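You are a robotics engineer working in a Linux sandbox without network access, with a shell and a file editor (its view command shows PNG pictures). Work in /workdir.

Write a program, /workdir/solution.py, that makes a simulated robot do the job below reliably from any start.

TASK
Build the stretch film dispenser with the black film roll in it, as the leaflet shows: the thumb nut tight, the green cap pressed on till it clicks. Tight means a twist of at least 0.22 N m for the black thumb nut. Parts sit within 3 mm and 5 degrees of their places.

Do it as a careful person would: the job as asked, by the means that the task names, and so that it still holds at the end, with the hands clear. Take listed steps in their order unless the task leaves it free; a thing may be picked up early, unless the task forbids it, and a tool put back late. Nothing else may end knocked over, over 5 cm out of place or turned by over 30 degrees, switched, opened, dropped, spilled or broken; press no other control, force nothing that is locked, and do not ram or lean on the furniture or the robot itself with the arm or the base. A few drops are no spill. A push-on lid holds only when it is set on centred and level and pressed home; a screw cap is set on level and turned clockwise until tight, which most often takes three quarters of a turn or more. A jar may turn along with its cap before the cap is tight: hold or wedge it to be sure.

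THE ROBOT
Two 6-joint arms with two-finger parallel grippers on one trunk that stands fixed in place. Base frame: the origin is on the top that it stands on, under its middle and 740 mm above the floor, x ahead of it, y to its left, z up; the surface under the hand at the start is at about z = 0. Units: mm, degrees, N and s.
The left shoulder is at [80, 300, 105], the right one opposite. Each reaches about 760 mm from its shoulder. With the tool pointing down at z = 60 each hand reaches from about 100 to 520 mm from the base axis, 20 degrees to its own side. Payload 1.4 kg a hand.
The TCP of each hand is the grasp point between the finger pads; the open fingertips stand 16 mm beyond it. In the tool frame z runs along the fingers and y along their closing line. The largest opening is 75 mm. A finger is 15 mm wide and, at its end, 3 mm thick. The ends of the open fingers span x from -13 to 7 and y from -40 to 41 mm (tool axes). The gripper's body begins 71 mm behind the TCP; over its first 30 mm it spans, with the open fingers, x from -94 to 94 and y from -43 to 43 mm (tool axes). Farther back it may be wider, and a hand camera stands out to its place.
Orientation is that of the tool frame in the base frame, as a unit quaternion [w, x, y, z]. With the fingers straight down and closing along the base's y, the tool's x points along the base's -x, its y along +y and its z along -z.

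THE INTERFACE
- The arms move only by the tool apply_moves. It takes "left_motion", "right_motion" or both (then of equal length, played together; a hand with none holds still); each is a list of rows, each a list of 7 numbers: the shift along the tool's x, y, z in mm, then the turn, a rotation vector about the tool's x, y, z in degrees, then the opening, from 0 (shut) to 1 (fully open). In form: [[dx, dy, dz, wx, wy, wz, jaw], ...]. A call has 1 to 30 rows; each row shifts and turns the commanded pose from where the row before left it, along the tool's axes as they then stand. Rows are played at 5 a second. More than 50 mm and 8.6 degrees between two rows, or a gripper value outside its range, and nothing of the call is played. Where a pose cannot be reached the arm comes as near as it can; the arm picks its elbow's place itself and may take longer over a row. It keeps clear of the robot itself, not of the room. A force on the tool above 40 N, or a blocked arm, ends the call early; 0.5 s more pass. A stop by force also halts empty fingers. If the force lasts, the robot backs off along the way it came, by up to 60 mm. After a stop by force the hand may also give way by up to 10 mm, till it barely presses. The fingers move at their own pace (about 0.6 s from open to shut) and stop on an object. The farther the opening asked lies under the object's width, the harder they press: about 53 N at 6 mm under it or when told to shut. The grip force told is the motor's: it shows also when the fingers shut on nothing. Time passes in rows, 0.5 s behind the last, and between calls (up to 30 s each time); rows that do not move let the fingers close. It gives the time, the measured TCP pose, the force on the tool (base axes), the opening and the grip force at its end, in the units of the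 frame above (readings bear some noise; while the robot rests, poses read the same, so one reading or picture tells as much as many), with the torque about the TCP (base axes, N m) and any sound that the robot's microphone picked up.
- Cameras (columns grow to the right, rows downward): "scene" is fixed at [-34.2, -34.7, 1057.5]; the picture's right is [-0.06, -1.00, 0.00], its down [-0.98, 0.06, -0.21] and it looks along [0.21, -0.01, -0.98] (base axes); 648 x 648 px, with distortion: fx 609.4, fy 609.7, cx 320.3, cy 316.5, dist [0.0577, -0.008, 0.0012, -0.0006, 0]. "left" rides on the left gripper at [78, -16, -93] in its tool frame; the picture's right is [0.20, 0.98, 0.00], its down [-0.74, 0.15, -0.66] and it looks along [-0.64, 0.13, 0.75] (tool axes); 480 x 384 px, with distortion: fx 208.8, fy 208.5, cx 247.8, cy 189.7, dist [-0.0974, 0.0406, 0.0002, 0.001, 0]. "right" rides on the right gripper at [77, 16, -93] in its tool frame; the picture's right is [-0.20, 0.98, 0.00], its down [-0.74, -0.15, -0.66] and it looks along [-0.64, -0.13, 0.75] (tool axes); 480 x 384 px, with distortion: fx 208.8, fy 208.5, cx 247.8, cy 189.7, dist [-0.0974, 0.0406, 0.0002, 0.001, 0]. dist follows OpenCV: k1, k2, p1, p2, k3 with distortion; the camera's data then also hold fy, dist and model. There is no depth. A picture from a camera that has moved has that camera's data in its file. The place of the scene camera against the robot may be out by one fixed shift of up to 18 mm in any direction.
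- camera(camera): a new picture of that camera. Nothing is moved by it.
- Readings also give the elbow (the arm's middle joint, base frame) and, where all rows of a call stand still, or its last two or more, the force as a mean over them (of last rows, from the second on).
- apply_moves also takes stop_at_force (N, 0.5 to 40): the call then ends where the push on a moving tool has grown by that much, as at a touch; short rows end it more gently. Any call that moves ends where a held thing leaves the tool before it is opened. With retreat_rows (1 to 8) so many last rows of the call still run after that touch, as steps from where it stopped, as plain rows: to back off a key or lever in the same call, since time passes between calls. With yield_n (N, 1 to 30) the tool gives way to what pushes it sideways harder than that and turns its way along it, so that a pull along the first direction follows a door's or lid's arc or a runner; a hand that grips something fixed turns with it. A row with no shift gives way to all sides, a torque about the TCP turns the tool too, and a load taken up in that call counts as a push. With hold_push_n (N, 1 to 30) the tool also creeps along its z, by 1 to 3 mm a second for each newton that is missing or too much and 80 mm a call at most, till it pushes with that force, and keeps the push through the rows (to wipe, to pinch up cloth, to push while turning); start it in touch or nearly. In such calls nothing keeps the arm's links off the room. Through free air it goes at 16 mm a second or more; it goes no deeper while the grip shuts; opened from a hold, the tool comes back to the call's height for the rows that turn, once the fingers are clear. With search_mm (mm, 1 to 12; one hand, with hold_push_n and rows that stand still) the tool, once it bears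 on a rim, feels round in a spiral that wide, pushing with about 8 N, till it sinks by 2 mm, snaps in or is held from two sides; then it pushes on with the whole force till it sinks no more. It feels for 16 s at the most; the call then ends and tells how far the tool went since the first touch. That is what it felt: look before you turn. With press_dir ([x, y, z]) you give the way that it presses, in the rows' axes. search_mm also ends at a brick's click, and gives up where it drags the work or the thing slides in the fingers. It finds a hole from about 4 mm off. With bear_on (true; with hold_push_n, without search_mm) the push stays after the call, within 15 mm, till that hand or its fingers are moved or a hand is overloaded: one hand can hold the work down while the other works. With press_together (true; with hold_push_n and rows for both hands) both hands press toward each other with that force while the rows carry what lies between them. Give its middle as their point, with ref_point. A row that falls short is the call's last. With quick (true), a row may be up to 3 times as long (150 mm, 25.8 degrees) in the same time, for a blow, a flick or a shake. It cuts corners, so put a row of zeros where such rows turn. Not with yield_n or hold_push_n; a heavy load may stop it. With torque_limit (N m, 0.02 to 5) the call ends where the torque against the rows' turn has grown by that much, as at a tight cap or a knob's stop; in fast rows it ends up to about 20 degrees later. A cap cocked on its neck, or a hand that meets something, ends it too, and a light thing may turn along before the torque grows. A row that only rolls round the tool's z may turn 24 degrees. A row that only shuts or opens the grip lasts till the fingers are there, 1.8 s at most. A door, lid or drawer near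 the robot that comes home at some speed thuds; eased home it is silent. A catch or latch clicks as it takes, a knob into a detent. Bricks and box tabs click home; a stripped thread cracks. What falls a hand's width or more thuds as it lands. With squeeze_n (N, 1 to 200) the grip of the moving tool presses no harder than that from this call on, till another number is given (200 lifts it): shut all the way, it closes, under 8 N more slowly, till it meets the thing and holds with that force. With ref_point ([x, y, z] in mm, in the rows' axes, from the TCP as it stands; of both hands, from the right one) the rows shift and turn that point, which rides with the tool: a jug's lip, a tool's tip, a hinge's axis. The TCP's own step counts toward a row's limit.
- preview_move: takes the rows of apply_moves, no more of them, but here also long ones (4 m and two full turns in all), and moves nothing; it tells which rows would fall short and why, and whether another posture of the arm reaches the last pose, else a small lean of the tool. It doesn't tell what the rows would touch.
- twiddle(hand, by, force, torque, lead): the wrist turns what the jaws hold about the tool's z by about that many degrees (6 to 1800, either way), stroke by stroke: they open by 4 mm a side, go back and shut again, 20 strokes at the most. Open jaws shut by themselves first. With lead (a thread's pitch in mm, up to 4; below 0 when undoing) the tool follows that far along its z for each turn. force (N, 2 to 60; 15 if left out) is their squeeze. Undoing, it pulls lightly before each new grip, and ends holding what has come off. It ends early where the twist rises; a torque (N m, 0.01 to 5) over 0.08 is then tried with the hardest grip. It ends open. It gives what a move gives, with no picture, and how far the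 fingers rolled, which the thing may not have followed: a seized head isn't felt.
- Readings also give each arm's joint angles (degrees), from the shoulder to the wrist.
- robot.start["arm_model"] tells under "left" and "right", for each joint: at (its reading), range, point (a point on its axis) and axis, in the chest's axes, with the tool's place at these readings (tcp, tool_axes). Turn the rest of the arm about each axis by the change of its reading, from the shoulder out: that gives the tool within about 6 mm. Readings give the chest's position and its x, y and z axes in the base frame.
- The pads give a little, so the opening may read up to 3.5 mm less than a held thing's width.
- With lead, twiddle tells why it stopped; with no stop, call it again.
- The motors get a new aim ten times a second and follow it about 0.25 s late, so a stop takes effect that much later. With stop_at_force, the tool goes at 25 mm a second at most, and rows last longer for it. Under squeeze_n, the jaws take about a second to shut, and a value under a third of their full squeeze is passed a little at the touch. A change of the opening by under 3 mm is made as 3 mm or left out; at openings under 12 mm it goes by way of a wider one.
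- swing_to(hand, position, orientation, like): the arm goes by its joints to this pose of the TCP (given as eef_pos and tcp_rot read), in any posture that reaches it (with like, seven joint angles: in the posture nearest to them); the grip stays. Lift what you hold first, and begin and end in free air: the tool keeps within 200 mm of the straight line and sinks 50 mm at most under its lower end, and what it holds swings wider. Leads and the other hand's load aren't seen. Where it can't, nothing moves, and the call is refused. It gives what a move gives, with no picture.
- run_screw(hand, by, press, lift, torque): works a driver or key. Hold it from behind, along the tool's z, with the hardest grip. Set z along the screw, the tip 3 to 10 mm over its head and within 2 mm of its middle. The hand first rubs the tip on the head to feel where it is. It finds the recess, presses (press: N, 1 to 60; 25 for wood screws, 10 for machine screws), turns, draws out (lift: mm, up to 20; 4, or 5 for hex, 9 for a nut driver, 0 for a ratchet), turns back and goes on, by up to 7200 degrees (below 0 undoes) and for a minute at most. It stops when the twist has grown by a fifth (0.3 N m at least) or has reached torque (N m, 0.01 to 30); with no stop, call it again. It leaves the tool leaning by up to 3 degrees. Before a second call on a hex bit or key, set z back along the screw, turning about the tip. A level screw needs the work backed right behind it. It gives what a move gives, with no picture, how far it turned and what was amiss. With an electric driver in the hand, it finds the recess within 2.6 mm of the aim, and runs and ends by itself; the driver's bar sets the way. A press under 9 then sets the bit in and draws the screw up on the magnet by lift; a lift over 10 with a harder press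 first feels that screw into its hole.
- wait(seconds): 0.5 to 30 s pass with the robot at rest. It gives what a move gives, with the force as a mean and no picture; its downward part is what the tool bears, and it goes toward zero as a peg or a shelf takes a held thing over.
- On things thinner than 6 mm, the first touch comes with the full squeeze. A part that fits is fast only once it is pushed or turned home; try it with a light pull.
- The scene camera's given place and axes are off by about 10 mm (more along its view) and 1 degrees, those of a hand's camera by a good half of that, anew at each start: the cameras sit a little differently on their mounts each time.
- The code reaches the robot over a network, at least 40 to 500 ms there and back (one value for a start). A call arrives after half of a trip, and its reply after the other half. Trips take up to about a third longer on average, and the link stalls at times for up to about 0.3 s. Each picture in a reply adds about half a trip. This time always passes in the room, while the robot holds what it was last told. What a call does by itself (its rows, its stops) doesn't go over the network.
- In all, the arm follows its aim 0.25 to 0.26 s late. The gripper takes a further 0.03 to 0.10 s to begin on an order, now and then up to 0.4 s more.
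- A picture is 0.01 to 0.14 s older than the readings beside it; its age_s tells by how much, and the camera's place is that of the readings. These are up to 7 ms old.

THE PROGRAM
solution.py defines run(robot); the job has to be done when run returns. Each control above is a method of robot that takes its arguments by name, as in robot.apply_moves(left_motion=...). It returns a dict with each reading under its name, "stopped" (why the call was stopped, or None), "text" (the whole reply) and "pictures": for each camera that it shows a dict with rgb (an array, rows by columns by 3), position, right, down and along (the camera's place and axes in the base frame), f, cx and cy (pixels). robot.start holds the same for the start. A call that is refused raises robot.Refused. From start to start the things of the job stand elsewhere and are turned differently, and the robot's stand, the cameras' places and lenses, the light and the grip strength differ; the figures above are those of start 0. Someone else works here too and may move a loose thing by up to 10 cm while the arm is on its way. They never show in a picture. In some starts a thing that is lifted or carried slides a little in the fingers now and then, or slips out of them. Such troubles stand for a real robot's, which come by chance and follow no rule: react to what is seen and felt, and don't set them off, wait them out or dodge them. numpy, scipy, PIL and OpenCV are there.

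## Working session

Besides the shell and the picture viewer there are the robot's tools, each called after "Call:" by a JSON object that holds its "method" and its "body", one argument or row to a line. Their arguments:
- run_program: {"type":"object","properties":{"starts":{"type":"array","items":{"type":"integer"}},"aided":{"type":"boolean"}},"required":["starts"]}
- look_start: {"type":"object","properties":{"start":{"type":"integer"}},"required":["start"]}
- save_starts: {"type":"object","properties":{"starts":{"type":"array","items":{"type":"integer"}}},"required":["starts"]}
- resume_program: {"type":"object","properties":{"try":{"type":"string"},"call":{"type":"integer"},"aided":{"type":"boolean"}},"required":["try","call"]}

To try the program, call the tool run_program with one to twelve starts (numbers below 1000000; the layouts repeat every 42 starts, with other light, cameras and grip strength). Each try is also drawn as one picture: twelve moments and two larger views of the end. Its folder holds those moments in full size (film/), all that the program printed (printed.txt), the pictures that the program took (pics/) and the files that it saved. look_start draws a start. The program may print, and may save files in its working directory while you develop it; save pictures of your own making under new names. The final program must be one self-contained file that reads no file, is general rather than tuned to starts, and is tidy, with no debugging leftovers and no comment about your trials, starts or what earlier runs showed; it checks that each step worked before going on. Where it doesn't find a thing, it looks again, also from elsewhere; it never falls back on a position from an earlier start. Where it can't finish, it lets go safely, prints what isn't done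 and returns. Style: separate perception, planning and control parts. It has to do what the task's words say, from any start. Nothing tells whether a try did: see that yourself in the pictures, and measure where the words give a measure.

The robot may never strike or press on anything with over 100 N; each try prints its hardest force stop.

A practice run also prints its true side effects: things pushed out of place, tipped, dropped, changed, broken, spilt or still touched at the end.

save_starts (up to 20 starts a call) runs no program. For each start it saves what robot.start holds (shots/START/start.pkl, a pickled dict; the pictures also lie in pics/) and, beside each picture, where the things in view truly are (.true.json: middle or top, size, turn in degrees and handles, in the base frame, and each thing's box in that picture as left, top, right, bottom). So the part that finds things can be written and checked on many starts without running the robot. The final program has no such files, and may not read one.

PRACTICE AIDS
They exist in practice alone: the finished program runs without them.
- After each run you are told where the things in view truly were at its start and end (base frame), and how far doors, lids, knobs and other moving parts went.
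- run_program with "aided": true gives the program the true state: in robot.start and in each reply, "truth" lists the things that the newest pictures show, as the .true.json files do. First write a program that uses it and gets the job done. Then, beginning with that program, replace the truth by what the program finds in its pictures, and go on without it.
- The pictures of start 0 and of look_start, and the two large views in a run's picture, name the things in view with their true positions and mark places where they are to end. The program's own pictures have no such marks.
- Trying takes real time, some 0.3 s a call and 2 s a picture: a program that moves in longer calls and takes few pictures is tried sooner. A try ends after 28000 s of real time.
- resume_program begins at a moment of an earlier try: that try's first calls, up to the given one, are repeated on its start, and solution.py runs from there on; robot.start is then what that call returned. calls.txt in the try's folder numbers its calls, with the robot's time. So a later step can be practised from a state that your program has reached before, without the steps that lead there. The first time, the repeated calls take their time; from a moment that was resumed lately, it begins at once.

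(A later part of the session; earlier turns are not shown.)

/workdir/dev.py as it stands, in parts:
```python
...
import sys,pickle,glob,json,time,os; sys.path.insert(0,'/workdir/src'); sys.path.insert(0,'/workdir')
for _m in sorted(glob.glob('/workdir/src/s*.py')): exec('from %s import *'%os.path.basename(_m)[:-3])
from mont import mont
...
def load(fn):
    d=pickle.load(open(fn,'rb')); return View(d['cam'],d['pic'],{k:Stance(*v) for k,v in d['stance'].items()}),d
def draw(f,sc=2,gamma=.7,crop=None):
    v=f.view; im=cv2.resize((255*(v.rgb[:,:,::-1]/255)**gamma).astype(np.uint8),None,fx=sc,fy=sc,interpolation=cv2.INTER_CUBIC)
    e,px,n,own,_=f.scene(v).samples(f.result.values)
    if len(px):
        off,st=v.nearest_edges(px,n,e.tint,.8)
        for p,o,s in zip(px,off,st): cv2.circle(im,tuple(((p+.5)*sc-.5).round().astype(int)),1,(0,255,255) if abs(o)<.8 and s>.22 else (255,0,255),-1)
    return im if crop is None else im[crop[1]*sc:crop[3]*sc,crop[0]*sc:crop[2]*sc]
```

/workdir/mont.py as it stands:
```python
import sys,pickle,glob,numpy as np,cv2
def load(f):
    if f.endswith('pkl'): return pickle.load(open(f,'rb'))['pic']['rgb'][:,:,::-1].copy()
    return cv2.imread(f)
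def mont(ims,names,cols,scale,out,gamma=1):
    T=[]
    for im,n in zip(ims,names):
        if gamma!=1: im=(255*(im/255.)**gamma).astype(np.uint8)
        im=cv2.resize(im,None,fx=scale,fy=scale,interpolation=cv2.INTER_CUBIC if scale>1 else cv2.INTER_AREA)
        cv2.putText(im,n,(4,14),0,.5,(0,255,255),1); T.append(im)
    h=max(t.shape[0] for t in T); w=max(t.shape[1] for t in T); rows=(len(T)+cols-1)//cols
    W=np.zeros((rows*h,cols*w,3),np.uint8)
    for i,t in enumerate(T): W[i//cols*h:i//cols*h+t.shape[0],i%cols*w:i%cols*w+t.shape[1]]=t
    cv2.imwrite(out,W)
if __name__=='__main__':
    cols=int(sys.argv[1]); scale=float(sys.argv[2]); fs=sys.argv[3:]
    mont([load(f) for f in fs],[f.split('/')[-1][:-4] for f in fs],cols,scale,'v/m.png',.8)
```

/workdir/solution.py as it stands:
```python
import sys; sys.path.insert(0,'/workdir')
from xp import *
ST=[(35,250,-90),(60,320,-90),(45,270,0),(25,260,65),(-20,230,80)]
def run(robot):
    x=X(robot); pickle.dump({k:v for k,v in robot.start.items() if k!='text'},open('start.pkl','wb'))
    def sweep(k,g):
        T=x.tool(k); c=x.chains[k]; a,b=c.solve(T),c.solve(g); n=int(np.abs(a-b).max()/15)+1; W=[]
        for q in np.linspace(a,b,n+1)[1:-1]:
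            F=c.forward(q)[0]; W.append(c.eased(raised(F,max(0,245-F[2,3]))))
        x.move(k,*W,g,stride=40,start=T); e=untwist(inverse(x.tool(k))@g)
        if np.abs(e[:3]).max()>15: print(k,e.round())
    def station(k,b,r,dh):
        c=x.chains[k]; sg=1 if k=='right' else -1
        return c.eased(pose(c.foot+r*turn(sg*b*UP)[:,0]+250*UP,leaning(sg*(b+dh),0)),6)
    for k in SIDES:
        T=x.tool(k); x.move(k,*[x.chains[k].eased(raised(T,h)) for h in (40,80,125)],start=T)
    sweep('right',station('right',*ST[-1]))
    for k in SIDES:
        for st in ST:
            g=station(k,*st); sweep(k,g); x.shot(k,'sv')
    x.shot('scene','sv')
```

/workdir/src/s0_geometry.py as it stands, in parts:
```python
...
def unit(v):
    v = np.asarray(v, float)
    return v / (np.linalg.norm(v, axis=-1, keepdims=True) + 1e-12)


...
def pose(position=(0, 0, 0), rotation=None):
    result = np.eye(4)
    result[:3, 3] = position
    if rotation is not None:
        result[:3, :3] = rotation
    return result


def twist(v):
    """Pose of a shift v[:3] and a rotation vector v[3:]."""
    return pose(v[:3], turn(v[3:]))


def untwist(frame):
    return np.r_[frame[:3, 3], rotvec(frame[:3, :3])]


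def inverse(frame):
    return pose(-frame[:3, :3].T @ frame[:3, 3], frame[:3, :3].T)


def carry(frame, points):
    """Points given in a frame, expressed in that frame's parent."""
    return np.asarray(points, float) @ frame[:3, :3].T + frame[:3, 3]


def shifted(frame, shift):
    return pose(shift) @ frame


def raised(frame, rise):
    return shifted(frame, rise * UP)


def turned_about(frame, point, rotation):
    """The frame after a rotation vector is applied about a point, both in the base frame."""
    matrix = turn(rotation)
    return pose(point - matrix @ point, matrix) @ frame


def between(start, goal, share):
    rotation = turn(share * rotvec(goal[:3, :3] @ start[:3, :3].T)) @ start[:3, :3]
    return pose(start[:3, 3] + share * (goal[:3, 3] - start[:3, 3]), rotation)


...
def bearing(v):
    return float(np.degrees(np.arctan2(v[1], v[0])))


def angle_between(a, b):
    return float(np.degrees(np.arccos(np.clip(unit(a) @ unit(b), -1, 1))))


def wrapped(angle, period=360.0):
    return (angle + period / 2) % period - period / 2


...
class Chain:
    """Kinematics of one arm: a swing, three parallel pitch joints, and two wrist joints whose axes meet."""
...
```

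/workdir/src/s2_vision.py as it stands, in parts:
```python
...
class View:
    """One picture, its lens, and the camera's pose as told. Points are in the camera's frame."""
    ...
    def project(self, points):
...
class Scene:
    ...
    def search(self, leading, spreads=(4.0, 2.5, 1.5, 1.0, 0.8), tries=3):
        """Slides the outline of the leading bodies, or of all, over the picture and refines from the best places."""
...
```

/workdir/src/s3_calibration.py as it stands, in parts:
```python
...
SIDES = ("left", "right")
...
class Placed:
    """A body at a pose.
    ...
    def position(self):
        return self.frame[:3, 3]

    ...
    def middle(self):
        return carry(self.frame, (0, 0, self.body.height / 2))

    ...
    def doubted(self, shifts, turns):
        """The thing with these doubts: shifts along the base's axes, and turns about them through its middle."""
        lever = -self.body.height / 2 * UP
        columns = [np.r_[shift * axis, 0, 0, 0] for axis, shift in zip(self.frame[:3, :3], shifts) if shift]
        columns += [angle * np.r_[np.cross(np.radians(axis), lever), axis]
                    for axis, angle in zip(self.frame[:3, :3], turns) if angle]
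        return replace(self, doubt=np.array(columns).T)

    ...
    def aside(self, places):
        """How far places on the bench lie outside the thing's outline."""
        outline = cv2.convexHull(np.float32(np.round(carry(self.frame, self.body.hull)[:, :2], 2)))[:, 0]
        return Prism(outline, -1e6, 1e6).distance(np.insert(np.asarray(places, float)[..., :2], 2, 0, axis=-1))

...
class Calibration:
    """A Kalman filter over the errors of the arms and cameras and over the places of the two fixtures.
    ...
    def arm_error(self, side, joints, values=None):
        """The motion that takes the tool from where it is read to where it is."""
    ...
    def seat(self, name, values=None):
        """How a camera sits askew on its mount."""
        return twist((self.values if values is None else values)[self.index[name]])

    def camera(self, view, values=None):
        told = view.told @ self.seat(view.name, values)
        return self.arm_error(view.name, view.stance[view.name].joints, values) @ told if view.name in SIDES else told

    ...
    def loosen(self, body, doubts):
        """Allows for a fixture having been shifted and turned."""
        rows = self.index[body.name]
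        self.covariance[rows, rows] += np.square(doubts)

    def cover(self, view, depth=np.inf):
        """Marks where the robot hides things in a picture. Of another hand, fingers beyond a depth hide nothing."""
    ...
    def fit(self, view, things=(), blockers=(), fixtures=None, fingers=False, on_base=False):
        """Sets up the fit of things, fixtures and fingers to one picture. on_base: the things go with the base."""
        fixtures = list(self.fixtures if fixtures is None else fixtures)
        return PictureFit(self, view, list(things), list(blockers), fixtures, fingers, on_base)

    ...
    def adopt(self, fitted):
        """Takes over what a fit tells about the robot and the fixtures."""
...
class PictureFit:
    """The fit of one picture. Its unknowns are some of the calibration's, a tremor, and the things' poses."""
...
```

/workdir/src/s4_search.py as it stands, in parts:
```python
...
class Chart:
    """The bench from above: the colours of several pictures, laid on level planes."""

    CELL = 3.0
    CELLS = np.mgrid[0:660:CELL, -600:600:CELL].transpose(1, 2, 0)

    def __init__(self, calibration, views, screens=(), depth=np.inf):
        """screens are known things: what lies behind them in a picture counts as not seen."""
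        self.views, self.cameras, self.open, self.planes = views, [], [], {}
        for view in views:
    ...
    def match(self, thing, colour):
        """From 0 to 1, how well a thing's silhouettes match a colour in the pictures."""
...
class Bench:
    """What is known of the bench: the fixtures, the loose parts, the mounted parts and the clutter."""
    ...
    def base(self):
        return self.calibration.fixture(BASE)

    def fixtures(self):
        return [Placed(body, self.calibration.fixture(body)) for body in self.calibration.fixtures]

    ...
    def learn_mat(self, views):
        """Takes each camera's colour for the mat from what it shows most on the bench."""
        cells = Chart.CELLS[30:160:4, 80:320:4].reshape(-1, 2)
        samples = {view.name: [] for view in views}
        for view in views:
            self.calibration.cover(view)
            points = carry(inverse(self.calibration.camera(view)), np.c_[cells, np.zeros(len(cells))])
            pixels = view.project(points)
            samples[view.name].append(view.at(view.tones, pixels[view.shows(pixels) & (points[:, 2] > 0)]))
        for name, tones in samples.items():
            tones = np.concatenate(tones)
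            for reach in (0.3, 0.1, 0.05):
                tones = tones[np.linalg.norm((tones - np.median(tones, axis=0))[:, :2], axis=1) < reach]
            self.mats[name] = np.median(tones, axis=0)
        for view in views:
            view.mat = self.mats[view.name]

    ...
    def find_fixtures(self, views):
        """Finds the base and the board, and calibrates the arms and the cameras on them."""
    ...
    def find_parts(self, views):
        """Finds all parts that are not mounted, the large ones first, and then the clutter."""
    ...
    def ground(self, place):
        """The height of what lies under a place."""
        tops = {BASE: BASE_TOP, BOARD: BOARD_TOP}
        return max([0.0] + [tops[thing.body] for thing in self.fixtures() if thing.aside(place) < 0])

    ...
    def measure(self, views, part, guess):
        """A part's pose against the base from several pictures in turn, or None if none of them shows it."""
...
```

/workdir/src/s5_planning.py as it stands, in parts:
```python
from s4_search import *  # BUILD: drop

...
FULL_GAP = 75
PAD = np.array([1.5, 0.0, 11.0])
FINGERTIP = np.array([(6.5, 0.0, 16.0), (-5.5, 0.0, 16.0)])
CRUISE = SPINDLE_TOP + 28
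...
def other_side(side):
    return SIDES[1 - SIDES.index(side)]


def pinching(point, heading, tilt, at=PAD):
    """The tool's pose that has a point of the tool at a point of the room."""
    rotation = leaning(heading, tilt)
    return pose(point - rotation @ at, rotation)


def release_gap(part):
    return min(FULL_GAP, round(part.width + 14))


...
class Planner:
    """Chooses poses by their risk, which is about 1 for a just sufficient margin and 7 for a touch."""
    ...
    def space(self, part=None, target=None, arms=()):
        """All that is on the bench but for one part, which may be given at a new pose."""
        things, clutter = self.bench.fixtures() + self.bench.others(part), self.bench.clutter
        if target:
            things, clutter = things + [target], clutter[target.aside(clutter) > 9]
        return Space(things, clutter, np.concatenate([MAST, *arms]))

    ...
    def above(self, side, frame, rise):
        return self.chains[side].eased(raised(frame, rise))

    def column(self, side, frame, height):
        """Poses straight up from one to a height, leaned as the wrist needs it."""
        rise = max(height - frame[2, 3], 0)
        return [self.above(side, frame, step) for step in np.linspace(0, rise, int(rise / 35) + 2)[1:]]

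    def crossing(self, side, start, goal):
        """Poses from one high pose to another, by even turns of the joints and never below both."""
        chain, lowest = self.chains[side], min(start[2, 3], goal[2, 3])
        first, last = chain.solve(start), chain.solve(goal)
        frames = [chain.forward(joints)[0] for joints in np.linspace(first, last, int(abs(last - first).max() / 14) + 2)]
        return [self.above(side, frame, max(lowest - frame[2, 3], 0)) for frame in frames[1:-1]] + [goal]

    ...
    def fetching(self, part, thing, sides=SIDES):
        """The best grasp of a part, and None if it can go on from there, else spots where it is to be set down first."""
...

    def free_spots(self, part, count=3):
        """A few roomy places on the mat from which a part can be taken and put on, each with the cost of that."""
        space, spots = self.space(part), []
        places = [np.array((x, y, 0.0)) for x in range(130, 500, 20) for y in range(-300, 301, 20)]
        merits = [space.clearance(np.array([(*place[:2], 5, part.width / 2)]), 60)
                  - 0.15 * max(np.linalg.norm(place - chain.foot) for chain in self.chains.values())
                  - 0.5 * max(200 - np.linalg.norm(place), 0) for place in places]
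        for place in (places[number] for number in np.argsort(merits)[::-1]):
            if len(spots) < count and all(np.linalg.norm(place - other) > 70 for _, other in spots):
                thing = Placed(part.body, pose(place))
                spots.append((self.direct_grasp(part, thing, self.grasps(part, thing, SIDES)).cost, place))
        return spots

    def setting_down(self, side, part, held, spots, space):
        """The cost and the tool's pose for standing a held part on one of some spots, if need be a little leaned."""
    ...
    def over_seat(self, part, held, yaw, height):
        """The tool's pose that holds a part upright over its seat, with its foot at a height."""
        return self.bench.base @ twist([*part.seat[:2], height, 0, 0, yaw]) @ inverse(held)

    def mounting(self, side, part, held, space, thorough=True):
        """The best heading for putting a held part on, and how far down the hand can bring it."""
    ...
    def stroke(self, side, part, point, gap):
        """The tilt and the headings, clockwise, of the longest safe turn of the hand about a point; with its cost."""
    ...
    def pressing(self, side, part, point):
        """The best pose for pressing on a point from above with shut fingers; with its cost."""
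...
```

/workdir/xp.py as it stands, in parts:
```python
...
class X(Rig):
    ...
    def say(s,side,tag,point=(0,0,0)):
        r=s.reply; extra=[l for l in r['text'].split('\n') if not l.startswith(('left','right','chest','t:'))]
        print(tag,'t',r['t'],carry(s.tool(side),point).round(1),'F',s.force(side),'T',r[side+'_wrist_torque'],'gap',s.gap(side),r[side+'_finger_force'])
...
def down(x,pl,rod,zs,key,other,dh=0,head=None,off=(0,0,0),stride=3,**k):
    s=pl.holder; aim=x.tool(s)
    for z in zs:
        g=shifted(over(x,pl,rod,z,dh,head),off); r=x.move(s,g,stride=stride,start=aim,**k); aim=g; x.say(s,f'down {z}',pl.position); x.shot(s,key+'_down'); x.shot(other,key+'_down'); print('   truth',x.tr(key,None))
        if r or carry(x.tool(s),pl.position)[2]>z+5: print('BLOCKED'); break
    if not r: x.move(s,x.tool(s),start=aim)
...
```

```bash
cd /workdir && cat > src/s6_control.py <<'EOF'
from s5_planning import *  # BUILD: drop

# ======================================================================================
# Control: moving the hands to true poses
# ======================================================================================


class Setback(Exception):
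    """A step did not go as planned."""


class Rig:
    """The robot, its latest readings and its calibration. All goals are true poses of a tool.

    Rows act on the commanded pose, which the soft arm trails. Rows that start from the measured pose therefore
    take up that lag; while the hand bears on something they have to start from the last goal instead.
    """

    ROWS_PER_CALL = 30
    ASTRAY = 30.0

    def __init__(self, robot):
        self.robot = robot
        self.chains = {side: Chain(robot.start, side) for side in SIDES}
        self.calibration = Calibration(self.chains)
        self.opening = {side: FULL_GAP for side in SIDES}
        self.stance, self.sounds = {}, []
        self.take(robot.start)

    def take(self, reply):
        self.stance = {side: Stance(pose(reply[side + "_eef_pos"],
                                         Rotation.from_quat(np.roll(reply[side + "_tcp_rot"], -1)).as_matrix()),
                                    np.array(reply[side + "_joint angles"])[Chain.JOINTS],
                                    reply[side + "_finger_gap"]) for side in SIDES}
        self.sounds += [line for line in reply.get("text", "").splitlines() if line.startswith("heard")]

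    def heard(self, sound):
        return any(sound in line for line in self.sounds)

    def tool(self, side):
        return self.calibration.tool(side, self.stance)

    def gap(self, side):
        return self.stance[side].gap

    def picture(self, name):
        return View(name, self.robot.camera(camera=name)["pictures"][name], self.stance)

    def reading_for(self, side, goal):
        """What the tool's pose reads when it truly is at the goal."""
        return inverse(self.calibration.arm_error(side, self.chains[side].solve(goal))) @ goal

    def rows(self, side, goals, stride, start, swing=7.0):
        rows, last = [], self.stance[side].frame if start is None else self.reading_for(side, start)
        for goal in (self.reading_for(side, goal) for goal in goals):
            step = untwist(inverse(last) @ goal)
            count = int(np.ceil(max(np.linalg.norm(step[:3]) / stride, np.linalg.norm(step[3:]) / swing, 0.01)))
            frames = [between(last, goal, k / count) for k in range(count + 1)]
            rows += [untwist(inverse(a) @ b) for a, b in zip(frames, frames[1:])]
            last = goal
        return rows

    def play(self, side, rows, **options):
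        """Plays rows of shifts and turns, and tells why they were stopped, if they were."""
        for first in range(0, len(rows), self.ROWS_PER_CALL):
            motion = [[*map(float, row), self.opening[side] / FULL_GAP] for row in rows[first:first + self.ROWS_PER_CALL]]
            reply = self.robot.apply_moves(**{side + "_motion": motion}, **options)
            self.take(reply)
            if reply["stopped"]:
                return reply["stopped"]
        return None

    def move(self, side, *goals, stride=30.0, start=None, **options):
        return self.play(side, self.rows(side, goals, stride, start), **options)

    def push(self, side, *goals, stride=5.0, start=None):
        """A move that may end against something."""
        stop = self.move(side, *goals, stride=stride, start=start)
        if stop:
            raise Setback(stop)

    def go(self, side, *goals, stride=30.0):
        """A move through free air."""
        self.push(side, *goals, stride=stride)
        if self.miss(side, goals[-1]) > self.ASTRAY:
            self.relax(side, goals[-1])
            raise Setback(f"the {side} hand did not get where it was sent")
        if self.miss(side, goals[-1]) > 5:
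            self.push(side, goals[-1], stride=stride)

    def relax(self, side, goal):
        """Gives up a goal that the hand has not reached, so that it pushes no longer."""
        self.push(side, self.tool(side), stride=10, start=goal)

    def miss(self, side, goal):
        return np.linalg.norm(self.tool(side)[:3, 3] - goal[:3, 3])

    def settle(self, side, goal, point=PAD, tolerance=0.8, tries=4):
        """Corrects the tool's pose till a point of it is where the goal puts it."""
        for _ in range(tries):
            tool = self.tool(side)
            error = carry(goal, point) - carry(tool, point)
            askew = np.linalg.norm(untwist(inverse(tool) @ goal)[3:])
            if np.hypot(*error[:2]) < tolerance and abs(error[2]) < 1.2 and askew < 1.5:
                break
            self.push(side, goal, stride=10)

    def set_gap(self, side, gap):
        if gap != self.opening[side]:
            self.opening[side] = gap
            self.play(side, [np.zeros(6)])
            self.play(side, [np.zeros(6)])
EOF
cat > src/s7_job.py <<'EOF'
from s6_control import *  # BUILD: drop

# ======================================================================================
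# The job
# ======================================================================================

# A part in a hand, with its pose in the tool's frame.
Load = namedtuple("Load", "part side held")


class Handler:
    """Skills that join perception, planning and control: to look, to travel, to take and to set down."""

    STATIONS = (35, 250, -90), (60, 320, -90), (45, 270, 0), (25, 260, 65)
    SPARE_STATIONS = (-10, 300, -30), (75, 330, -40), (65, 220, 50), (10, 330, 20)
    PARK = -20, 230, 80

    def __init__(self, robot):
        self.rig = Rig(robot)
        self.bench = Bench(self.rig.calibration)
        self.planner = Planner(self.rig.chains, self.bench)
        self.load = None
        self.surveys = 0
        for side in SIDES:
            view = View(side, robot.start["pictures"][side], self.rig.stance)
            self.rig.calibration.adopt(self.rig.calibration.fit(view, fingers=True).search())

    def look(self, name):
        view = self.rig.picture(name)
        view.mat = self.bench.mats.get(name)
        return view

    def carried(self):
        return Placed(self.load.part.body, self.rig.tool(self.load.side) @ self.load.held)

    def loaded(self, side):
        return self.load is not None and self.load.side == side

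    def check_grip(self):
        if abs(self.rig.gap(self.load.side) - self.load.part.width + 1.5) > 4.5:
            raise Setback(f"the {self.load.part.name} is not in the fingers")

    def ceiling(self, side):
        """The height of the tool from which it, and what it holds, clears the rods."""
        if not self.loaded(side):
            return CRUISE + 20
        return CRUISE + np.linalg.norm(self.load.held[:3, 3]) + 5

    def rise(self, side):
        if self.rig.tool(side)[2, 3] < self.ceiling(side) - 8:
            self.rig.go(side, *self.planner.column(side, self.rig.tool(side), self.ceiling(side)), stride=20)

    def travel(self, side, goal):
        """Goes up, across, and down to a pose."""
        self.rise(side)
        top, *descent = self.planner.column(side, goal, self.ceiling(side))[::-1] + [goal]
        self.rig.go(side, *self.planner.crossing(side, self.rig.tool(side), top))
        if self.rig.miss(side, goal) > 5:
            self.rig.go(side, *descent, stride=20)

    def park(self, side):
        goal = self.planner.station(side, *self.PARK)
        if self.rig.miss(side, goal) > 15:
            self.travel(side, goal)

    def park_both(self):
        for side in SIDES:
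            self.rise(side)
        for side in sorted(SIDES, key=lambda side: abs(self.rig.tool(side)[1, 3]), reverse=True):
            self.park(side)

    def survey(self):
        """Looks over the bench with all cameras, each time from other places, and finds everything on it."""
        stations = (self.STATIONS, self.SPARE_STATIONS + self.STATIONS[::2])[self.surveys % 2]
        self.surveys += 1
        self.park_both()
        views = []
        for side in SIDES:
            self.rig.set_gap(side, FULL_GAP)
            for station in (*stations, self.PARK):
                self.travel(side, self.planner.station(side, *station))
                views.append(self.look(side))
        views.append(self.look("scene"))
        if not self.bench.mats:
            self.bench.learn_mat(views)
        if not self.bench.find_fixtures(views):
            raise Setback("the dispenser base is not to be seen")
        self.bench.find_parts(views)

    def examine(self, side, part, doubt):
        """Looks closely at a loose part, and tells how far it is from where it was thought to be."""
        guess = self.bench.loose[part]
        thing = self.bench.examine(self.look(side), part, guess, doubt)
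        if thing is None:
            raise Setback(f"the {part.name} is not where it was")
        return np.linalg.norm(thing.middle - guess.middle) + 0.3 * angle_between(thing.axis, guess.axis)

    def plan_fetch(self, part):
        if part not in self.bench.loose:
            raise Setback(f"the {part.name} is not to be seen")
        grasp, spots = self.planner.fetching(part, self.bench.loose[part])
        if grasp.cost > 2 * Planner.TOUCH:
            raise Setback(f"no way to take the {part.name}")
        return grasp, spots

    def reach_for(self, part):
        """Brings open fingers around a part, looking on the way. Gives the grasp and the spots of its plan."""
        rig, bench, hovering = self.rig, self.bench, None
        for _ in range(5):
            grasp, spots = self.plan_fetch(part)
            side, planned = grasp.side, bench.loose[part]
            hover = self.planner.above(side, grasp.frame, max(part.body.height - part.hold, 15) + 50)
            if hovering == side and angle_between(hover[:3, 0], rig.tool(side)[:3, 0]) < 20 and rig.miss(side, hover) < 25:
                rig.go(side, hover)
            else:
                self.park(other_side(side))
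                rig.set_gap(side, FULL_GAP)
                self.travel(side, hover)
            moved, first, hovering = self.examine(side, part, 10), hovering is None, side
            if first or moved > 8:
                continue
            rig.set_gap(side, grasp.gap)
            goal = shifted(grasp.frame, bench.loose[part].middle - planned.middle)
            near = self.planner.above(side, goal, 20)
            rig.settle(side, shifted(hover, goal[:3, 3] - grasp.frame[:3, 3]), tolerance=2)
            rig.go(side, near, stride=12)
            if self.examine(side, part, 3) > 6:
                rig.go(side, hover, stride=12)
                continue
            goal = self.planner.following(grasp, part, planned, bench.loose[part])
            rig.settle(side, self.planner.above(side, goal, 14), tolerance=1.5)
            rig.go(side, goal, stride=6)
            rig.settle(side, goal, tries=3)
            return grasp, spots
        raise Setback(f"the {part.name} does not stay in its place")

    def take(self, part):
        """Takes a part up. Gives the spots where it has to be set down for another grasp, if it has to."""
        grasp, spots = self.reach_for(part)
        side, thing = grasp.side, self.bench.loose.pop(part)
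        self.rig.set_gap(side, 0)
        self.load = Load(part, side, grasp.held)
        self.check_grip()
        clear = shifted(self.rig.tool(side), self.planner.drag(thing))
        self.rig.go(side, raised(clear, 1), self.planner.above(side, clear, 25), stride=6)
        self.check_grip()
        self.rise(side)
        return spots

    def release(self):
        part, side, _ = self.load
        self.load = None
        self.rig.set_gap(side, release_gap(part))
        self.rise(side)

    def set_down(self, spots):
        """Stands the held part on one of some spots."""
        part, side, held = self.load
        _, goal = self.planner.setting_down(side, part, held, spots, self.planner.space(part))
        if goal is None:
            raise Setback(f"no place to set the {part.name} down")
        self.travel(side, self.planner.above(side, goal, 20))
        self.rig.settle(side, self.planner.above(side, goal, 20), tolerance=2)
        self.rig.push(side, raised(goal, -3))
        self.rig.relax(side, raised(goal, -3))
        place = self.carried().middle
        self.release()
        self.bench.loose[part] = Placed(part.body, pose((*place[:2], self.bench.ground(place))))


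class Builder(Handler):
    """The steps of the leaflet."""

    ATTEMPTS = 6
    PROBES = (0, 0), (0, 0), (1.8, 0), (-1.8, 0), (0, 1.8), (0, -1.8)
    TWIST = 0.45

    def __init__(self, robot):
        super().__init__(robot)
        self.eyes = []

    def post_observer(self, side, part, busy):
        """Sends the other hand to watch a hand that will go through some poses at a part's seat."""
        other = other_side(side)
        lookout = self.planner.lookout(other, carry(self.bench.base, part.seat), busy, release_gap(part), part)
        self.eyes = [side, "scene" if lookout is None else other]
        if lookout is not None:
            self.rig.set_gap(other, FULL_GAP)
            self.travel(other, lookout)

    def follow_base(self, name):
        """Finds the base again with one camera, and tells how far it has moved."""
        before = self.bench.base
        if not self.bench.follow_base(self.look(name), [self.carried()] if self.load else []):
            raise Setback("the dispenser base is not where it was")
        return np.abs(carry(self.bench.base, BASE.hull) - carry(before, BASE.hull)).max()

    def bring_over(self):
        """Carries the held part to above its seat, with the other hand watching. Gives the way to put it on."""
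        part, side, held = self.load
        for _ in range(3):
            way = self.planner.mounting(side, part, held, self.planner.space(part))
            if way.cost > 2 * Planner.TOUCH:
                raise Setback(f"no way to put the {part.name} on")
            busy = [self.planner.over_seat(part, held, way.yaw, height)
                    for height in (CRUISE - 6, part.entries[0], way.release)]
            self.park(other_side(side))
            self.travel(side, busy[0])
            self.post_observer(side, part, busy)
            if self.follow_base(self.eyes[1]) < 15:
                return way
        raise Setback("the dispenser base does not stay in its place")

    def gauge(self, doubt):
        """Measures how the part lies in the hand, against the base."""
        self.check_grip()
        part, side, _ = self.load
        views = [self.look(name) for name in self.eyes]
        for scale in (doubt, 3 * doubt):
            guess = self.carried().doubted([scale] * 3, (scale, scale, scale * (part.oblong or part.body is NUT)))
            thing = self.bench.measure(views, part, guess)
            if thing:
                self.load = Load(part, side, inverse(self.rig.tool(side)) @ thing.frame)
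                return
        raise Setback(f"the {part.name} is not to be seen in the hand")

    def aim(self, yaw, height):
        return self.planner.over_seat(self.load.part, self.load.held, yaw, height)

    def foot(self):
        return self.carried().position[2]

    def align(self, yaw, height, probe):
        """Holds the part exactly over its seat, or beside it by a probe's shift, and gives the tool's pose."""
        side = self.load.side
        for _ in range(4):
            self.gauge(1.5)
            goal = shifted(self.aim(yaw, height), (*probe, 0))
            miss = self.rig.miss(side, goal)
            self.rig.settle(side, goal, self.load.held[:3, 3], tolerance=0.5, tries=7)
            if miss < 2.5:
                break
        return goal

    def thread(self, yaw, entry):
        """Gets the held part's hole over what ends at a height."""
        part, side, _ = self.load
        for probe in self.PROBES:
            aim = hover = self.align(yaw, entry + 4, probe)
            for depth in (14, 20):
                self.rig.push(side, raised(hover, -depth), stride=3, start=aim)
                aim = raised(hover, -depth)
                if self.foot() < entry - 2.5:
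                    self.rig.relax(side, aim)
                    return
            self.rig.push(side, raised(hover, 2), start=aim)
        raise Setback(f"the {part.name} does not go on")

    def lower(self, yaw, height):
        """Lowers the held part in steps, to a height or till it stops."""
        side = self.load.side
        while self.foot() > height + 1:
            before = self.foot()
            goal = self.aim(yaw, max(before - 22, height - 2))
            self.rig.push(side, goal)
            if self.foot() > before - 3 or before - 22 < height:
                self.rig.relax(side, goal)
                break

    def put_on(self):
        part, side, _ = self.load
        way = self.bring_over()
        self.gauge(3)
        self.rig.go(side, self.aim(way.yaw, part.entries[0] + 12), stride=10)
        self.rig.sounds.clear()
        for entry in part.entries:
            self.lower(way.yaw, entry + 6)
            self.thread(way.yaw, entry)
        self.lower(way.yaw, way.release)
        self.release()

    def seated(self, part, views=None):
        """Looks for a part on its seat, and notes it as mounted if it is there."""
        known = self.bench.mounted.pop(part, twist([*part.seat, 0, 0, 90]))
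        guess = Placed(part.body, self.bench.base @ known).doubted((0.6, 0.6, 3), (0.7, 0.7, 8 * (part.body is NUT)))
        thing = self.bench.measure(views or [self.look(name) for name in self.eyes], part, guess)
        if thing:
            frame = inverse(self.bench.base) @ thing.frame
            if frame[2, 3] < part.seat[2] + 3.5:
                self.bench.mounted[part] = twist([*part.seat[:2], frame[2, 3], 0, 0, bearing(frame[:, 0])])
        return part in self.bench.mounted

    def mount(self, part):
        if part in self.bench.mounted:
            return
        for _ in range(4):
            spots = self.take(part)
            if spots is None:
                break
            self.set_down(spots)
        else:
            raise Setback(f"no grasp of the {part.name} leads to its seat")
        self.put_on()
        if not self.seated(part):
            raise Setback(f"the {part.name} is not on its seat")

    def grip_point(self, part):
        return carry(self.bench.base @ self.bench.mounted[part], part.hold * UP)

    def tighten(self, part):
        """Turns the nut stroke by stroke, till it is home and withstands the twist two times running."""
        rig, gap, stops = self.rig, release_gap(part) + 4, 0
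        strokes = {side: self.planner.stroke(side, part, self.grip_point(part), gap) for side in SIDES}
        side = min(SIDES, key=lambda side: strokes[side][0])
        _, tilt, headings = strokes[side]
        if tilt is None:
            raise Setback(f"no room to turn the {part.name}")
        self.park(other_side(side))
        rig.set_gap(side, gap)
        self.travel(side, raised(pinching(self.grip_point(part), headings[0], tilt), 30))
        self.follow_base(side)
        rig.settle(side, raised(pinching(self.grip_point(part), headings[0], tilt), 22), tolerance=1.5)
        for _ in range(int(3600 / (headings[0] - headings[-1]))):
            rig.settle(side, pinching(self.grip_point(part), headings[0], tilt))
            rig.set_gap(side, 0)
            if abs(rig.gap(side) - part.width + 1.5) > 4.5:
                raise Setback(f"the {part.name} is not in the fingers")
            start = rig.tool(side)
            point = carry(start, PAD)
            arc = [raised(turned_about(start, point, (heading - headings[0]) * UP), -1.5) for heading in headings]
            stop = rig.move(side, *arc, start=start, torque_limit=self.TWIST)
            stops = stops + 1 if stop and "torque" in stop else 0
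            rig.set_gap(side, gap)
            reached = int(np.abs(wrapped(headings + 90 - bearing(rig.tool(side)[:, 1]))).argmin())
            rig.go(side, *[pinching(self.grip_point(part), heading, tilt) for heading in headings[reached::-1]])
            self.rig.calibration.loosen(BASE, (1.5, 1.5, 0.7))
            if not self.seated(part, [self.look(side)]):
                raise Setback(f"the {part.name} is not on its seat")
            if stops >= 2 and self.bench.mounted[part][2, 3] < NUT_HOME + 1.8:
                self.rise(side)
                return
        raise Setback(f"the {part.name} does not get tight")

    def press(self, part):
        """Presses the cap with shut fingertips till it clicks."""
        if self.rig.heard("snap"):
            return
        rig, top = self.rig, carry(self.bench.base @ self.bench.mounted[part], CAP_HEIGHT * UP)
        side = min(SIDES, key=lambda side: self.planner.pressing(side, part, top)[0])
        self.park(other_side(side))
        rig.set_gap(side, 0)
        self.travel(side, raised(self.planner.pressing(side, part, top)[1], 20))
        self.follow_base(side)
        top = carry(self.bench.base @ self.bench.mounted[part], CAP_HEIGHT * UP)
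        touch = self.planner.pressing(side, part, top)[1]
        aim = raised(touch, 6)
        rig.settle(side, aim, FINGERTIP.mean(0), tries=6)
        for depth in range(6, 73, 6):
            rig.push(side, raised(touch, -depth), stride=3, start=aim)
            aim = raised(touch, -depth)
            if rig.heard("snap") or rig.tool(side)[2, 3] < touch[2, 3] - 8:
                break
        rig.push(side, raised(touch, 20), stride=8, start=aim)
        self.rise(side)
        if not rig.heard("snap"):
            raise Setback(f"the {part.name} has not clicked")

    def free_hands(self):
        """Sets down what is held, opens the fingers and parks both hands."""
        if self.load:
            try:
                self.check_grip()
                self.rise(self.load.side)
                self.park(other_side(self.load.side))
                self.set_down(self.planner.free_spots(self.load.part))
            except Setback:
                if self.load:
                    self.release()
        for side in SIDES:
            self.rig.set_gap(side, max(self.rig.opening[side], min(FULL_GAP, round(self.rig.gap(side) + 14))))
        self.park_both()

    def recover(self, part):
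        """Frees the hands and finds out anew where everything is."""
        self.free_hands()
        self.bench.mounted.pop(part, None)
        self.survey()
        if part not in self.bench.loose:
            self.seated(part, [self.look(side) for side in SIDES])

    def attempt(self, part):
        """Does a part's step of the leaflet, recovering from setbacks, and tells whether that worked."""
        finish = {NUT: self.tighten, CAP: self.press}.get(part.body)
        for number in range(self.ATTEMPTS):
            try:
                if number or not self.surveys:
                    self.recover(part)
                self.mount(part)
                if finish:
                    finish(part)
                return True
            except Setback as setback:
                print(f"Setback: {setback}")
        return False


def run(robot):
    builder = Builder(robot)
    for number, part in enumerate(PARTS):
        if not builder.attempt(part):
            print("Not done:", ", ".join(part.name for part in PARTS[number:]))
            break
    else:
        print("The dispenser is built.")
    builder.free_hands()
EOF
python3 - <<'EOF'
import re
s=open('/workdir/src/s5_planning.py').read()
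s=s.replace('''        """The tool's pose that holds a part upright over its seat, with its foot at a height."""
        return self.bench.base''','''        """The tool's pose that holds a part upright over its seat, with its foot at a height."""
        yaw -= 0 if part.oblong else bearing(held[1])
        return self.bench.base''')
s=s.replace('''    def free_spots(self''','''    def following(self, grasp, part, planned, thing):
        """The tool's pose for a grasp that was planned on a slightly different pose of the part."""
        spin = wrapped(bearing(thing.frame[:, 0]) - bearing(planned.frame[:, 0]), 180) if part.oblong else 0
        return turned_about(shifted(grasp.frame, (thing.middle - planned.middle) * (1, 1, 0)), thing.middle, spin * UP)

    def drag(self, thing):
        """The shift that draws a part out from under those that may lean on it."""
        away = [unit((thing.middle - other.middle) * (1, 1, 0)) for other in self.bench.loose.values()
                if thing.aside(carry(other.frame, other.body.hull)).min() < 2 and other.body.height < 40]
        return 15 * unit(sum(away, np.zeros(3)))

    def free_spots(self''')
open('/workdir/src/s5_planning.py','w').write(s)
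s=open('/workdir/src/s4_search.py').read()
s=s.replace('''        self.calibration.cover(view)
        for solve in (PictureFit.refine''','''        self.calibration.cover(view)
        self.calibration.loosen(BASE, (6, 6, 2))
        for solve in (PictureFit.refine''')
open('/workdir/src/s4_search.py','w').write(s)
EOF
cat > build.py <<'EOF'
import glob,sys,re
text='\n'.join(''.join(l for l in open(f) if '# BUILD: drop' not in l) for f in sorted(glob.glob('/workdir/src/s*.py')))
text=re.sub(r'\n{4,}','\n\n\n',text)
if len(sys.argv)>1: text+='\n\n'+open('/workdir/hooks.py').read()
open('/workdir/solution.py','w').write(text); compile(text,'s','exec'); print(text.count('\n'),'lines')
EOF
cat > hooks.py <<'EOF'
# ---- development hooks (not part of the final program) ----
import pickle as _pk, time as _time, os as _os, traceback as _tb, functools as _ft
np.set_printoptions(suppress=True,linewidth=200,precision=1)
_S=dict(n=0,t=0,truth={},calls=0,log=None,job=None,tape=[])
def _log(*a): print('%4d %5.0f'%(_S['calls'],_S['t']),*a,file=_S['log'],flush=True)
def _short(p): return dict(zip([q.name for q in PARTS],'cork yellow roll red roller bar collar nut cap'.split())).get(p.name,p.name)
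def _pack_view(v): return dict(name=v.name,stance={k:tuple(s) for k,s in v.stance.items()},png=cv2.imencode('.png',v.rgb.astype(np.uint8),[cv2.IMWRITE_PNG_COMPRESSION,1])[1],focal=v.focal,centre=v.centre,dist=v.distortion,told=v.told,mat=v.mat,truth=getattr(v,'truth',None))
def _pack(x):
    if isinstance(x,View): return ('view',_pack_view(x))
    if isinstance(x,Placed): return ('placed',x.body.name,x.frame,x.doubt,x.support)
    if isinstance(x,Part): return ('part',x.name)
    if isinstance(x,list): return ('list',[_pack(y) for y in x])
    return ('raw',x)
def _state(b):
    c=b.calibration; return dict(values=c.values.copy(),cov=c.covariance.copy(),fix={k.name:v for k,v in c.fixtures.items()},mats=b.mats,loose={p.name:_pack(t) for p,t in b.loose.items()},mounted={p.name:f for p,f in b.mounted.items()},clutter=b.clutter)
def _snap(cls,name,say):
    old=getattr(cls,name)
    def new(self,*a,**k):
        n=_S['n']; _S['n']+=1; t0=_time.process_time()
        _pk.dump(dict(call=name,state=_state(self),args=[_pack(x) for x in a]),open(f'd/{n:03d}_{name}.pkl','wb'))
        b0=self.base if BASE in self.calibration.fixtures else None; r=old(self,*a,**k); _log(f'  #{n} {name}',say(self,r,b0,*a),'%.1fs'%(_time.process_time()-t0)); return r
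    setattr(cls,name,new)
def _tr(part):
    t=_S['truth'].get(part.name); b=_S['truth'].get(BASE.name)
    return '' if not t or not b else f"truth {np.array(t['centre'][:2])-b['centre'][:2]} z{t['foot_top_z'][0]} tilt{t['tilt']} byaw{b['yaw']} b{b['centre'][:2]}"
def _rel(b,r):
    f=inverse(b.base)@r.frame; return f'in base {f[:3,3]} axis {np.degrees(f[:2,2])}'+(' yaw %.1f'%bearing(f[:,0]) if r.body is BAR else '')
_snap(Bench,'examine',lambda b,r,b0,v,p,g,*a:f'{_short(p)} '+('NONE' if r is None else f'moved {r.middle-g.middle} lean {r.lean:.0f} sup {r.support:.2f} rel {r.middle[:2]-b.base[:2,3]} ')+_tr(p))
_snap(Bench,'measure',lambda b,r,b0,v,p,g,*a:f'{_short(p)} '+('NONE' if r is None else f'moved {r.position-g.position} {_rel(b,r)} sup {r.support:.2f} ')+_tr(p))
_snap(Bench,'follow_base',lambda b,r,b0,v,*a:f'{v.name} {r} {untwist(inverse(b0)@b.base)[[0,1,5]]}')
_snap(Bench,'find_fixtures',lambda b,r,b0,*a:f'{r} {b.base[:2,3]} {bearing(b.base[:,0]):.0f}')
_snap(Bench,'find_parts',lambda b,r,b0,*a:' '.join(f'{_short(p)}{t.middle[:2].round()}{100*t.support:.0f}' for p,t in b.loose.items()))
def _trace(cls,name,say=lambda s,r,*a:''):
    old=getattr(cls,name)
    def new(self,*a,**k):
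        t0=_time.process_time()
        try: r=old(self,*a,**k)
        except Setback as e: _log(name,'SETBACK',e); raise
        _log(name,say(self,r,*a),'%.0fs'%(_time.process_time()-t0)); return r
    setattr(cls,name,new)
_trace(Handler,'plan_fetch',lambda s,r,p:f'{_short(p)} {r[0].side} cost {r[0].cost:.1f} tilt {np.degrees(np.arctan2(-r[0].held[0,2],-r[0].held[2,2])):.0f} head {bearing(r[0].frame[:,1])-90:.0f} gap {r[0].gap} '+('DETOUR' if r[1] else ''))
_trace(Handler,'reach_for',lambda s,r,p:f'at {carry(s.rig.tool(r[0].side),PAD)-s.bench.loose[p].position}')
_trace(Handler,'take',lambda s,r,p:f'gap {s.rig.gap(s.load.side)}')
_trace(Handler,'set_down')
_trace(Builder,'bring_over',lambda s,r:f'{r} {s.eyes}')
_trace(Builder,'align',lambda s,r,*a:f'{a[2]} off {s.carried().position-carry(r,s.load.held[:3,3])}')
_trace(Builder,'thread',lambda s,r,*a:f'foot {s.foot():.1f}')
_trace(Builder,'lower',lambda s,r,*a:f'to {a[1]} {_rel(s.bench,s.carried())}')
for _n in ('tighten','press','recover'): _trace(Builder,_n)
_trace(Builder,'attempt',lambda s,r,p:f'=========== {_short(p)} {r}')
class _Robot:
    def __init__(s,robot): s.r=robot; s.start=robot.start; s.Refused=robot.Refused
    def __getattr__(s,name):
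        def call(**k):
            r=getattr(s.r,name)(**k); _S['calls']+=1; _S['t']=r.get('t',_S['t'])
            tr=r.get('truth') or []
            for t in (tr.get('things',[]) if isinstance(tr,dict) else tr): _S['truth'][t['name']]=t
            if name!='camera':
                extra=[l for l in r['text'].split('\n') if not l.startswith(('left_','right_','left joints','right joints','chest','t:'))]
                if extra: _log('    >>',[x for x in k if 'motion' in x],extra)
                for sd in SIDES:
                    if np.linalg.norm(r[sd+'_force'])>18: _log('    force',sd,r[sd+'_force'])
            return r
        return call
_pic=Rig.picture
def _picture(self,name):
    v=_pic(self,name); v.truth=dict(_S['truth']); return v
Rig.picture=_picture
_run=run
def run(robot):
    _os.makedirs('d',exist_ok=True); _S['log']=open('log.txt','w'); _pk.dump({k:v for k,v in robot.start.items() if k!='text'},open('start.pkl','wb')); t0=_time.time()
    try: _run(_Robot(robot))
    except BaseException: _log(_tb.format_exc()); raise
    print('real %.0f cpu %.0f robot %.0f'%(_time.time()-t0,_time.process_time(),_S['t']))
EOF
python3 build.py dev
```

```text
2131 lines
```

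Call:
{"method": "run_program", "body": {
  "starts": [0],
  "aided": true
}}

```text
start 0: the program ran to its end; ended at 541 s after 200 calls; force stops 0; side effects: none; picture: runs/032_start0/film.png
truly, at the start (base frame, mm): cork brake disc middle [169.0, -22.0, 5.0], turned 90.0 degrees; yellow core plug middle [457.0, 14.0, 14.0], turned 161.0 degrees; black film roll middle [224.0, 171.0, 53.0], turned 63.0 degrees; red core plug middle [495.0, -272.0, 18.0], turned -116.0 degrees; white guide roller middle [388.0, -245.0, 69.0], turned -90.0 degrees; bridge bar middle [334.0, -193.0, 23.0], turned -91.0 degrees; brass collar middle [68.0, -56.0, 6.0], turned 101.0 degrees; black thumb nut middle [195.0, 4.0, 11.0], turned -48.0 degrees; green end cap middle [389.0, 57.0, 9.0], turned 179.0 degrees; amber shade middle [395.0, 290.0, 43.0], turned 90.0 degrees; amber shade middle [445.0, 370.0, 43.0], turned 90.0 degrees; amber shade middle [345.0, 370.0, 43.0], turned 90.0 degrees; silver knob middle [280.0, 300.0, 9.0], turned 90.0 degrees; silver knob middle [260.0, 370.0, 9.0], turned 90.0 degrees; brass sleeve middle [435.0, 485.0, 15.0], turned 90.0 degrees; brass sleeve middle [435.0, 570.0, 15.0], turned 90.0 degrees
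truly, at the end (base frame, mm): cork brake disc middle [169.0, -22.0, 5.0], turned 90.0 degrees; yellow core plug middle [457.0, 14.0, 14.0], turned 161.0 degrees; black film roll middle [224.0, 171.0, 53.0], turned 63.0 degrees; red core plug middle [495.0, -272.0, 18.0], turned -116.0 degrees; white guide roller middle [388.0, -245.0, 69.0], turned -90.0 degrees; bridge bar middle [334.0, -193.0, 23.0], turned -91.0 degrees; brass collar middle [68.0, -56.0, 6.0], turned 101.0 degrees; black thumb nut middle [195.0, 4.0, 11.0], turned -48.0 degrees; green end cap middle [389.0, 57.0, 9.0], turned 179.0 degrees; amber shade middle [345.0, 370.0, 43.0], turned 90.0 degrees; silver knob middle [260.0, 370.0, 9.0], turned 90.0 degrees; silver knob middle [280.0, 300.0, 9.0], turned 90.0 degrees; amber shade middle [395.0, 290.0, 43.0], turned 90.0 degrees; amber shade middle [445.0, 370.0, 43.0], turned 90.0 degrees; table lamp base middle [310.0, 570.0, 41.0], turned -90.0 degrees; brass sleeve middle [435.0, 485.0, 15.0], turned 90.0 degrees
Setback: the cork brake disc is not where it was
Setback: the cork brake disc is not where it was
Setback: the cork brake disc is not where it was
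Setback: the cork brake disc is not where it was
Setback: the cork brake disc is not where it was
Setback: the cork brake disc is not where it was
Not done: cork brake disc, yellow core plug, black film roll, red core plug, white guide roller, bridge bar, brass collar, black thumb nut, green end cap
real 344 cpu 169 robot 541
```

```bash
cd /workdir && cut -c1-220 runs/032_start0/log.txt | head -24
cat >> dev.py <<'EOF'
NAMED={b.name:b for b in [BASE,BOARD]+[p.body for p in PARTS]}; PART={p.name:p for p in PARTS}
def unpack(x):
    k=x[0]
    if k=='view':
        d=x[1]; R=d['told']; v=View(d['name'],dict(rgb=cv2.imdecode(d['png'],1),f=d['focal'][0],fy=d['focal'][1],cx=d['centre'][0],cy=d['centre'][1],dist=d['dist'],right=R[:3,0],down=R[:3,1],along=R[:3,2],position=R[:3,3]),{k:Stance(*s) for k,s in d['stance'].items()}); v.mat=d['mat']; v.truth=d['truth']; return v
    if k=='placed': return Placed(NAMED[x[1]],*x[2:])
    if k=='part': return PART[x[1]]
    if k=='list': return [unpack(y) for y in x[1]]
    return x[1]
def snap(run,n):
    """bench, call name and arguments of a recorded perception call"""
    run=glob.glob(f'/workdir/runs/{run}*')[0] if not os.path.isdir(run) else run; d=pickle.load(open(glob.glob(f'{run}/d/{n:03d}_*')[0],'rb')); st=pickle.load(open(run+'/start.pkl','rb')); s=d['state']
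    C=Calibration({k:Chain(st,k) for k in SIDES}); C.values,C.covariance,C.fixtures=s['values'],s['cov'],{NAMED[k]:v for k,v in s['fix'].items()}
    B=Bench(C); B.mats,B.loose,B.mounted,B.clutter=s['mats'],{PART[k]:unpack(v) for k,v in s['loose'].items()},{PART[k]:v for k,v in s['mounted'].items()},s['clutter']
    return B,d['call'],[unpack(a) for a in d['args']]
def around(im,f,size=110,sc=2):
    v=f.view; c=v.project(carry(f.place(f.result.values)[0],(0,0,f.things[0].body.height/2))) if f.things else v.size/2; c=np.clip(c,size,v.size-size).astype(int); return im[(c[1]-size)*sc:(c[1]+size)*sc,(c[0]-size)*sc:(c[0]+size)*sc]
EOF
cat > dbg.py <<'EOF'
from dev import *
# replays recorded perception calls and draws the chosen fits: dbg.py run n [n...]
ims=[];names=[]
of=Bench.fitted
def fitted(s,chart,part,trials,**k):
    t,f=of(s,chart,part,trials,**k); m=chart.match(t,part.colour); print('   ',f.view.name,len(trials),'sup %.2f colour %.2f met %.0f/%.0f'%(t.support,m,f.result.met[0],f.result.count[0]),'lean %.0f'%t.lean,t.middle,f.result.met[1:],f.result.count[1:])
    im=draw(f); ims.append(im if FULL else around(im,f)); names.append(f'{N} {f.view.name} {t.support:.2f}'); return t,f
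Bench.fitted=fitted; FULL='full' in sys.argv
for N in [int(a) for a in sys.argv[2:] if a!='full']:
    B,call,a=snap(sys.argv[1],N); print(N,call); r=getattr(B,call)(*a)
mont(ims,names,min(len(ims),2 if FULL else 4),.6 if FULL else .7,'v/m.png')
EOF
export OMP_NUM_THREADS=1 OPENBLAS_NUM_THREADS=1; python3 dbg.py 032 2 3 4 full
```

```text
  26    43   #0 find_fixtures True [303.3  16.2] -0 10.4s
  26    43   #1 find_parts roll[219. 165.]46 roller[ 387. -246.]78 red[ 498. -276.]79 yellow[450.  15.]87 nut[195.   6.]78 cork[165. -21.]78 bar[ 336. -195.]80 cap[390.  57.]74 collar[ 63. -54.]54 9.0s
  26    43 recover  20s
  26    43 plan_fetch cork right cost 0.1 tilt 30 head 75 gap 72  1s
  30    72   #2 examine cork NONEtruth [-136.  -37.] z0.0 tilt0 byaw-90.0 b[305.0, 15.0] 3.5s
  30    72 reach_for SETBACK the cork brake disc is not where it was
  30    72 take SETBACK the cork brake disc is not where it was
  63   141   #3 find_fixtures True [304.1  16.3] -0 12.0s
  63   141   #4 find_parts roll[219. 168.]59 roller[ 384. -243.]65 red[ 495. -273.]78 yellow[450.  15.]80 nut[195.   6.]78 cork[165. -21.]74 bar[ 339. -195.]76 cap[390.  60.]70 collar[ 66. -54.]39 7.2s
  63   141 recover  20s
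  63   141 plan_fetch cork right cost 0.1 tilt 30 head 75 gap 72  1s
  67   169   #5 examine cork NONEtruth [-136.  -37.] z0.0 tilt0 byaw-90.0 b[305.0, 15.0] 2.9s
  67   169 reach_for SETBACK the cork brake disc is not where it was
  67   169 take SETBACK the cork brake disc is not where it was
  90   211   #6 find_fixtures True [304.4  16.7] -0 8.7s
  90   211   #7 find_parts roll[222. 171.]63 roller[ 387. -246.]78 red[ 498. -273.]78 yellow[450.  15.]85 nut[195.   9.]81 cork[165. -21.]77 bar[ 339. -195.]80 cap[390.  60.]74 collar[ 66. -54.]59 6.4s
  90   211 recover  15s
  90   211 plan_fetch cork right cost 0.1 tilt 30 head 75 gap 72  1s
  94   235   #8 examine cork NONEtruth [-136.  -37.] z0.0 tilt0 byaw-90.0 b[305.0, 15.0] 4.9s
  94   235 reach_for SETBACK the cork brake disc is not where it was
  94   235 take SETBACK the cork brake disc is not where it was
 127   306   #9 find_fixtures True [304.3  16.4] -0 21.7s
 127   306   #10 find_parts roll[219. 165.]56 roller[ 387. -243.]66 red[ 495. -273.]79 yellow[450.  15.]80 nut[195.   6.]76 cork[165. -21.]78 bar[ 339. -195.]76 cap[390.  60.]72 collar[ 66. -54.]37 10.0s
 127   306 recover  32s
2 examine
    right 1 sup 0.39 colour 0.17 met 58/64 lean 0 [164.18 -17.95   8.98] [] []
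    right 15 sup 0.38 colour 0.17 met 53/61 lean 3 [164.45 -15.89   6.95] [] []
3 find_fixtures
4 find_parts
```

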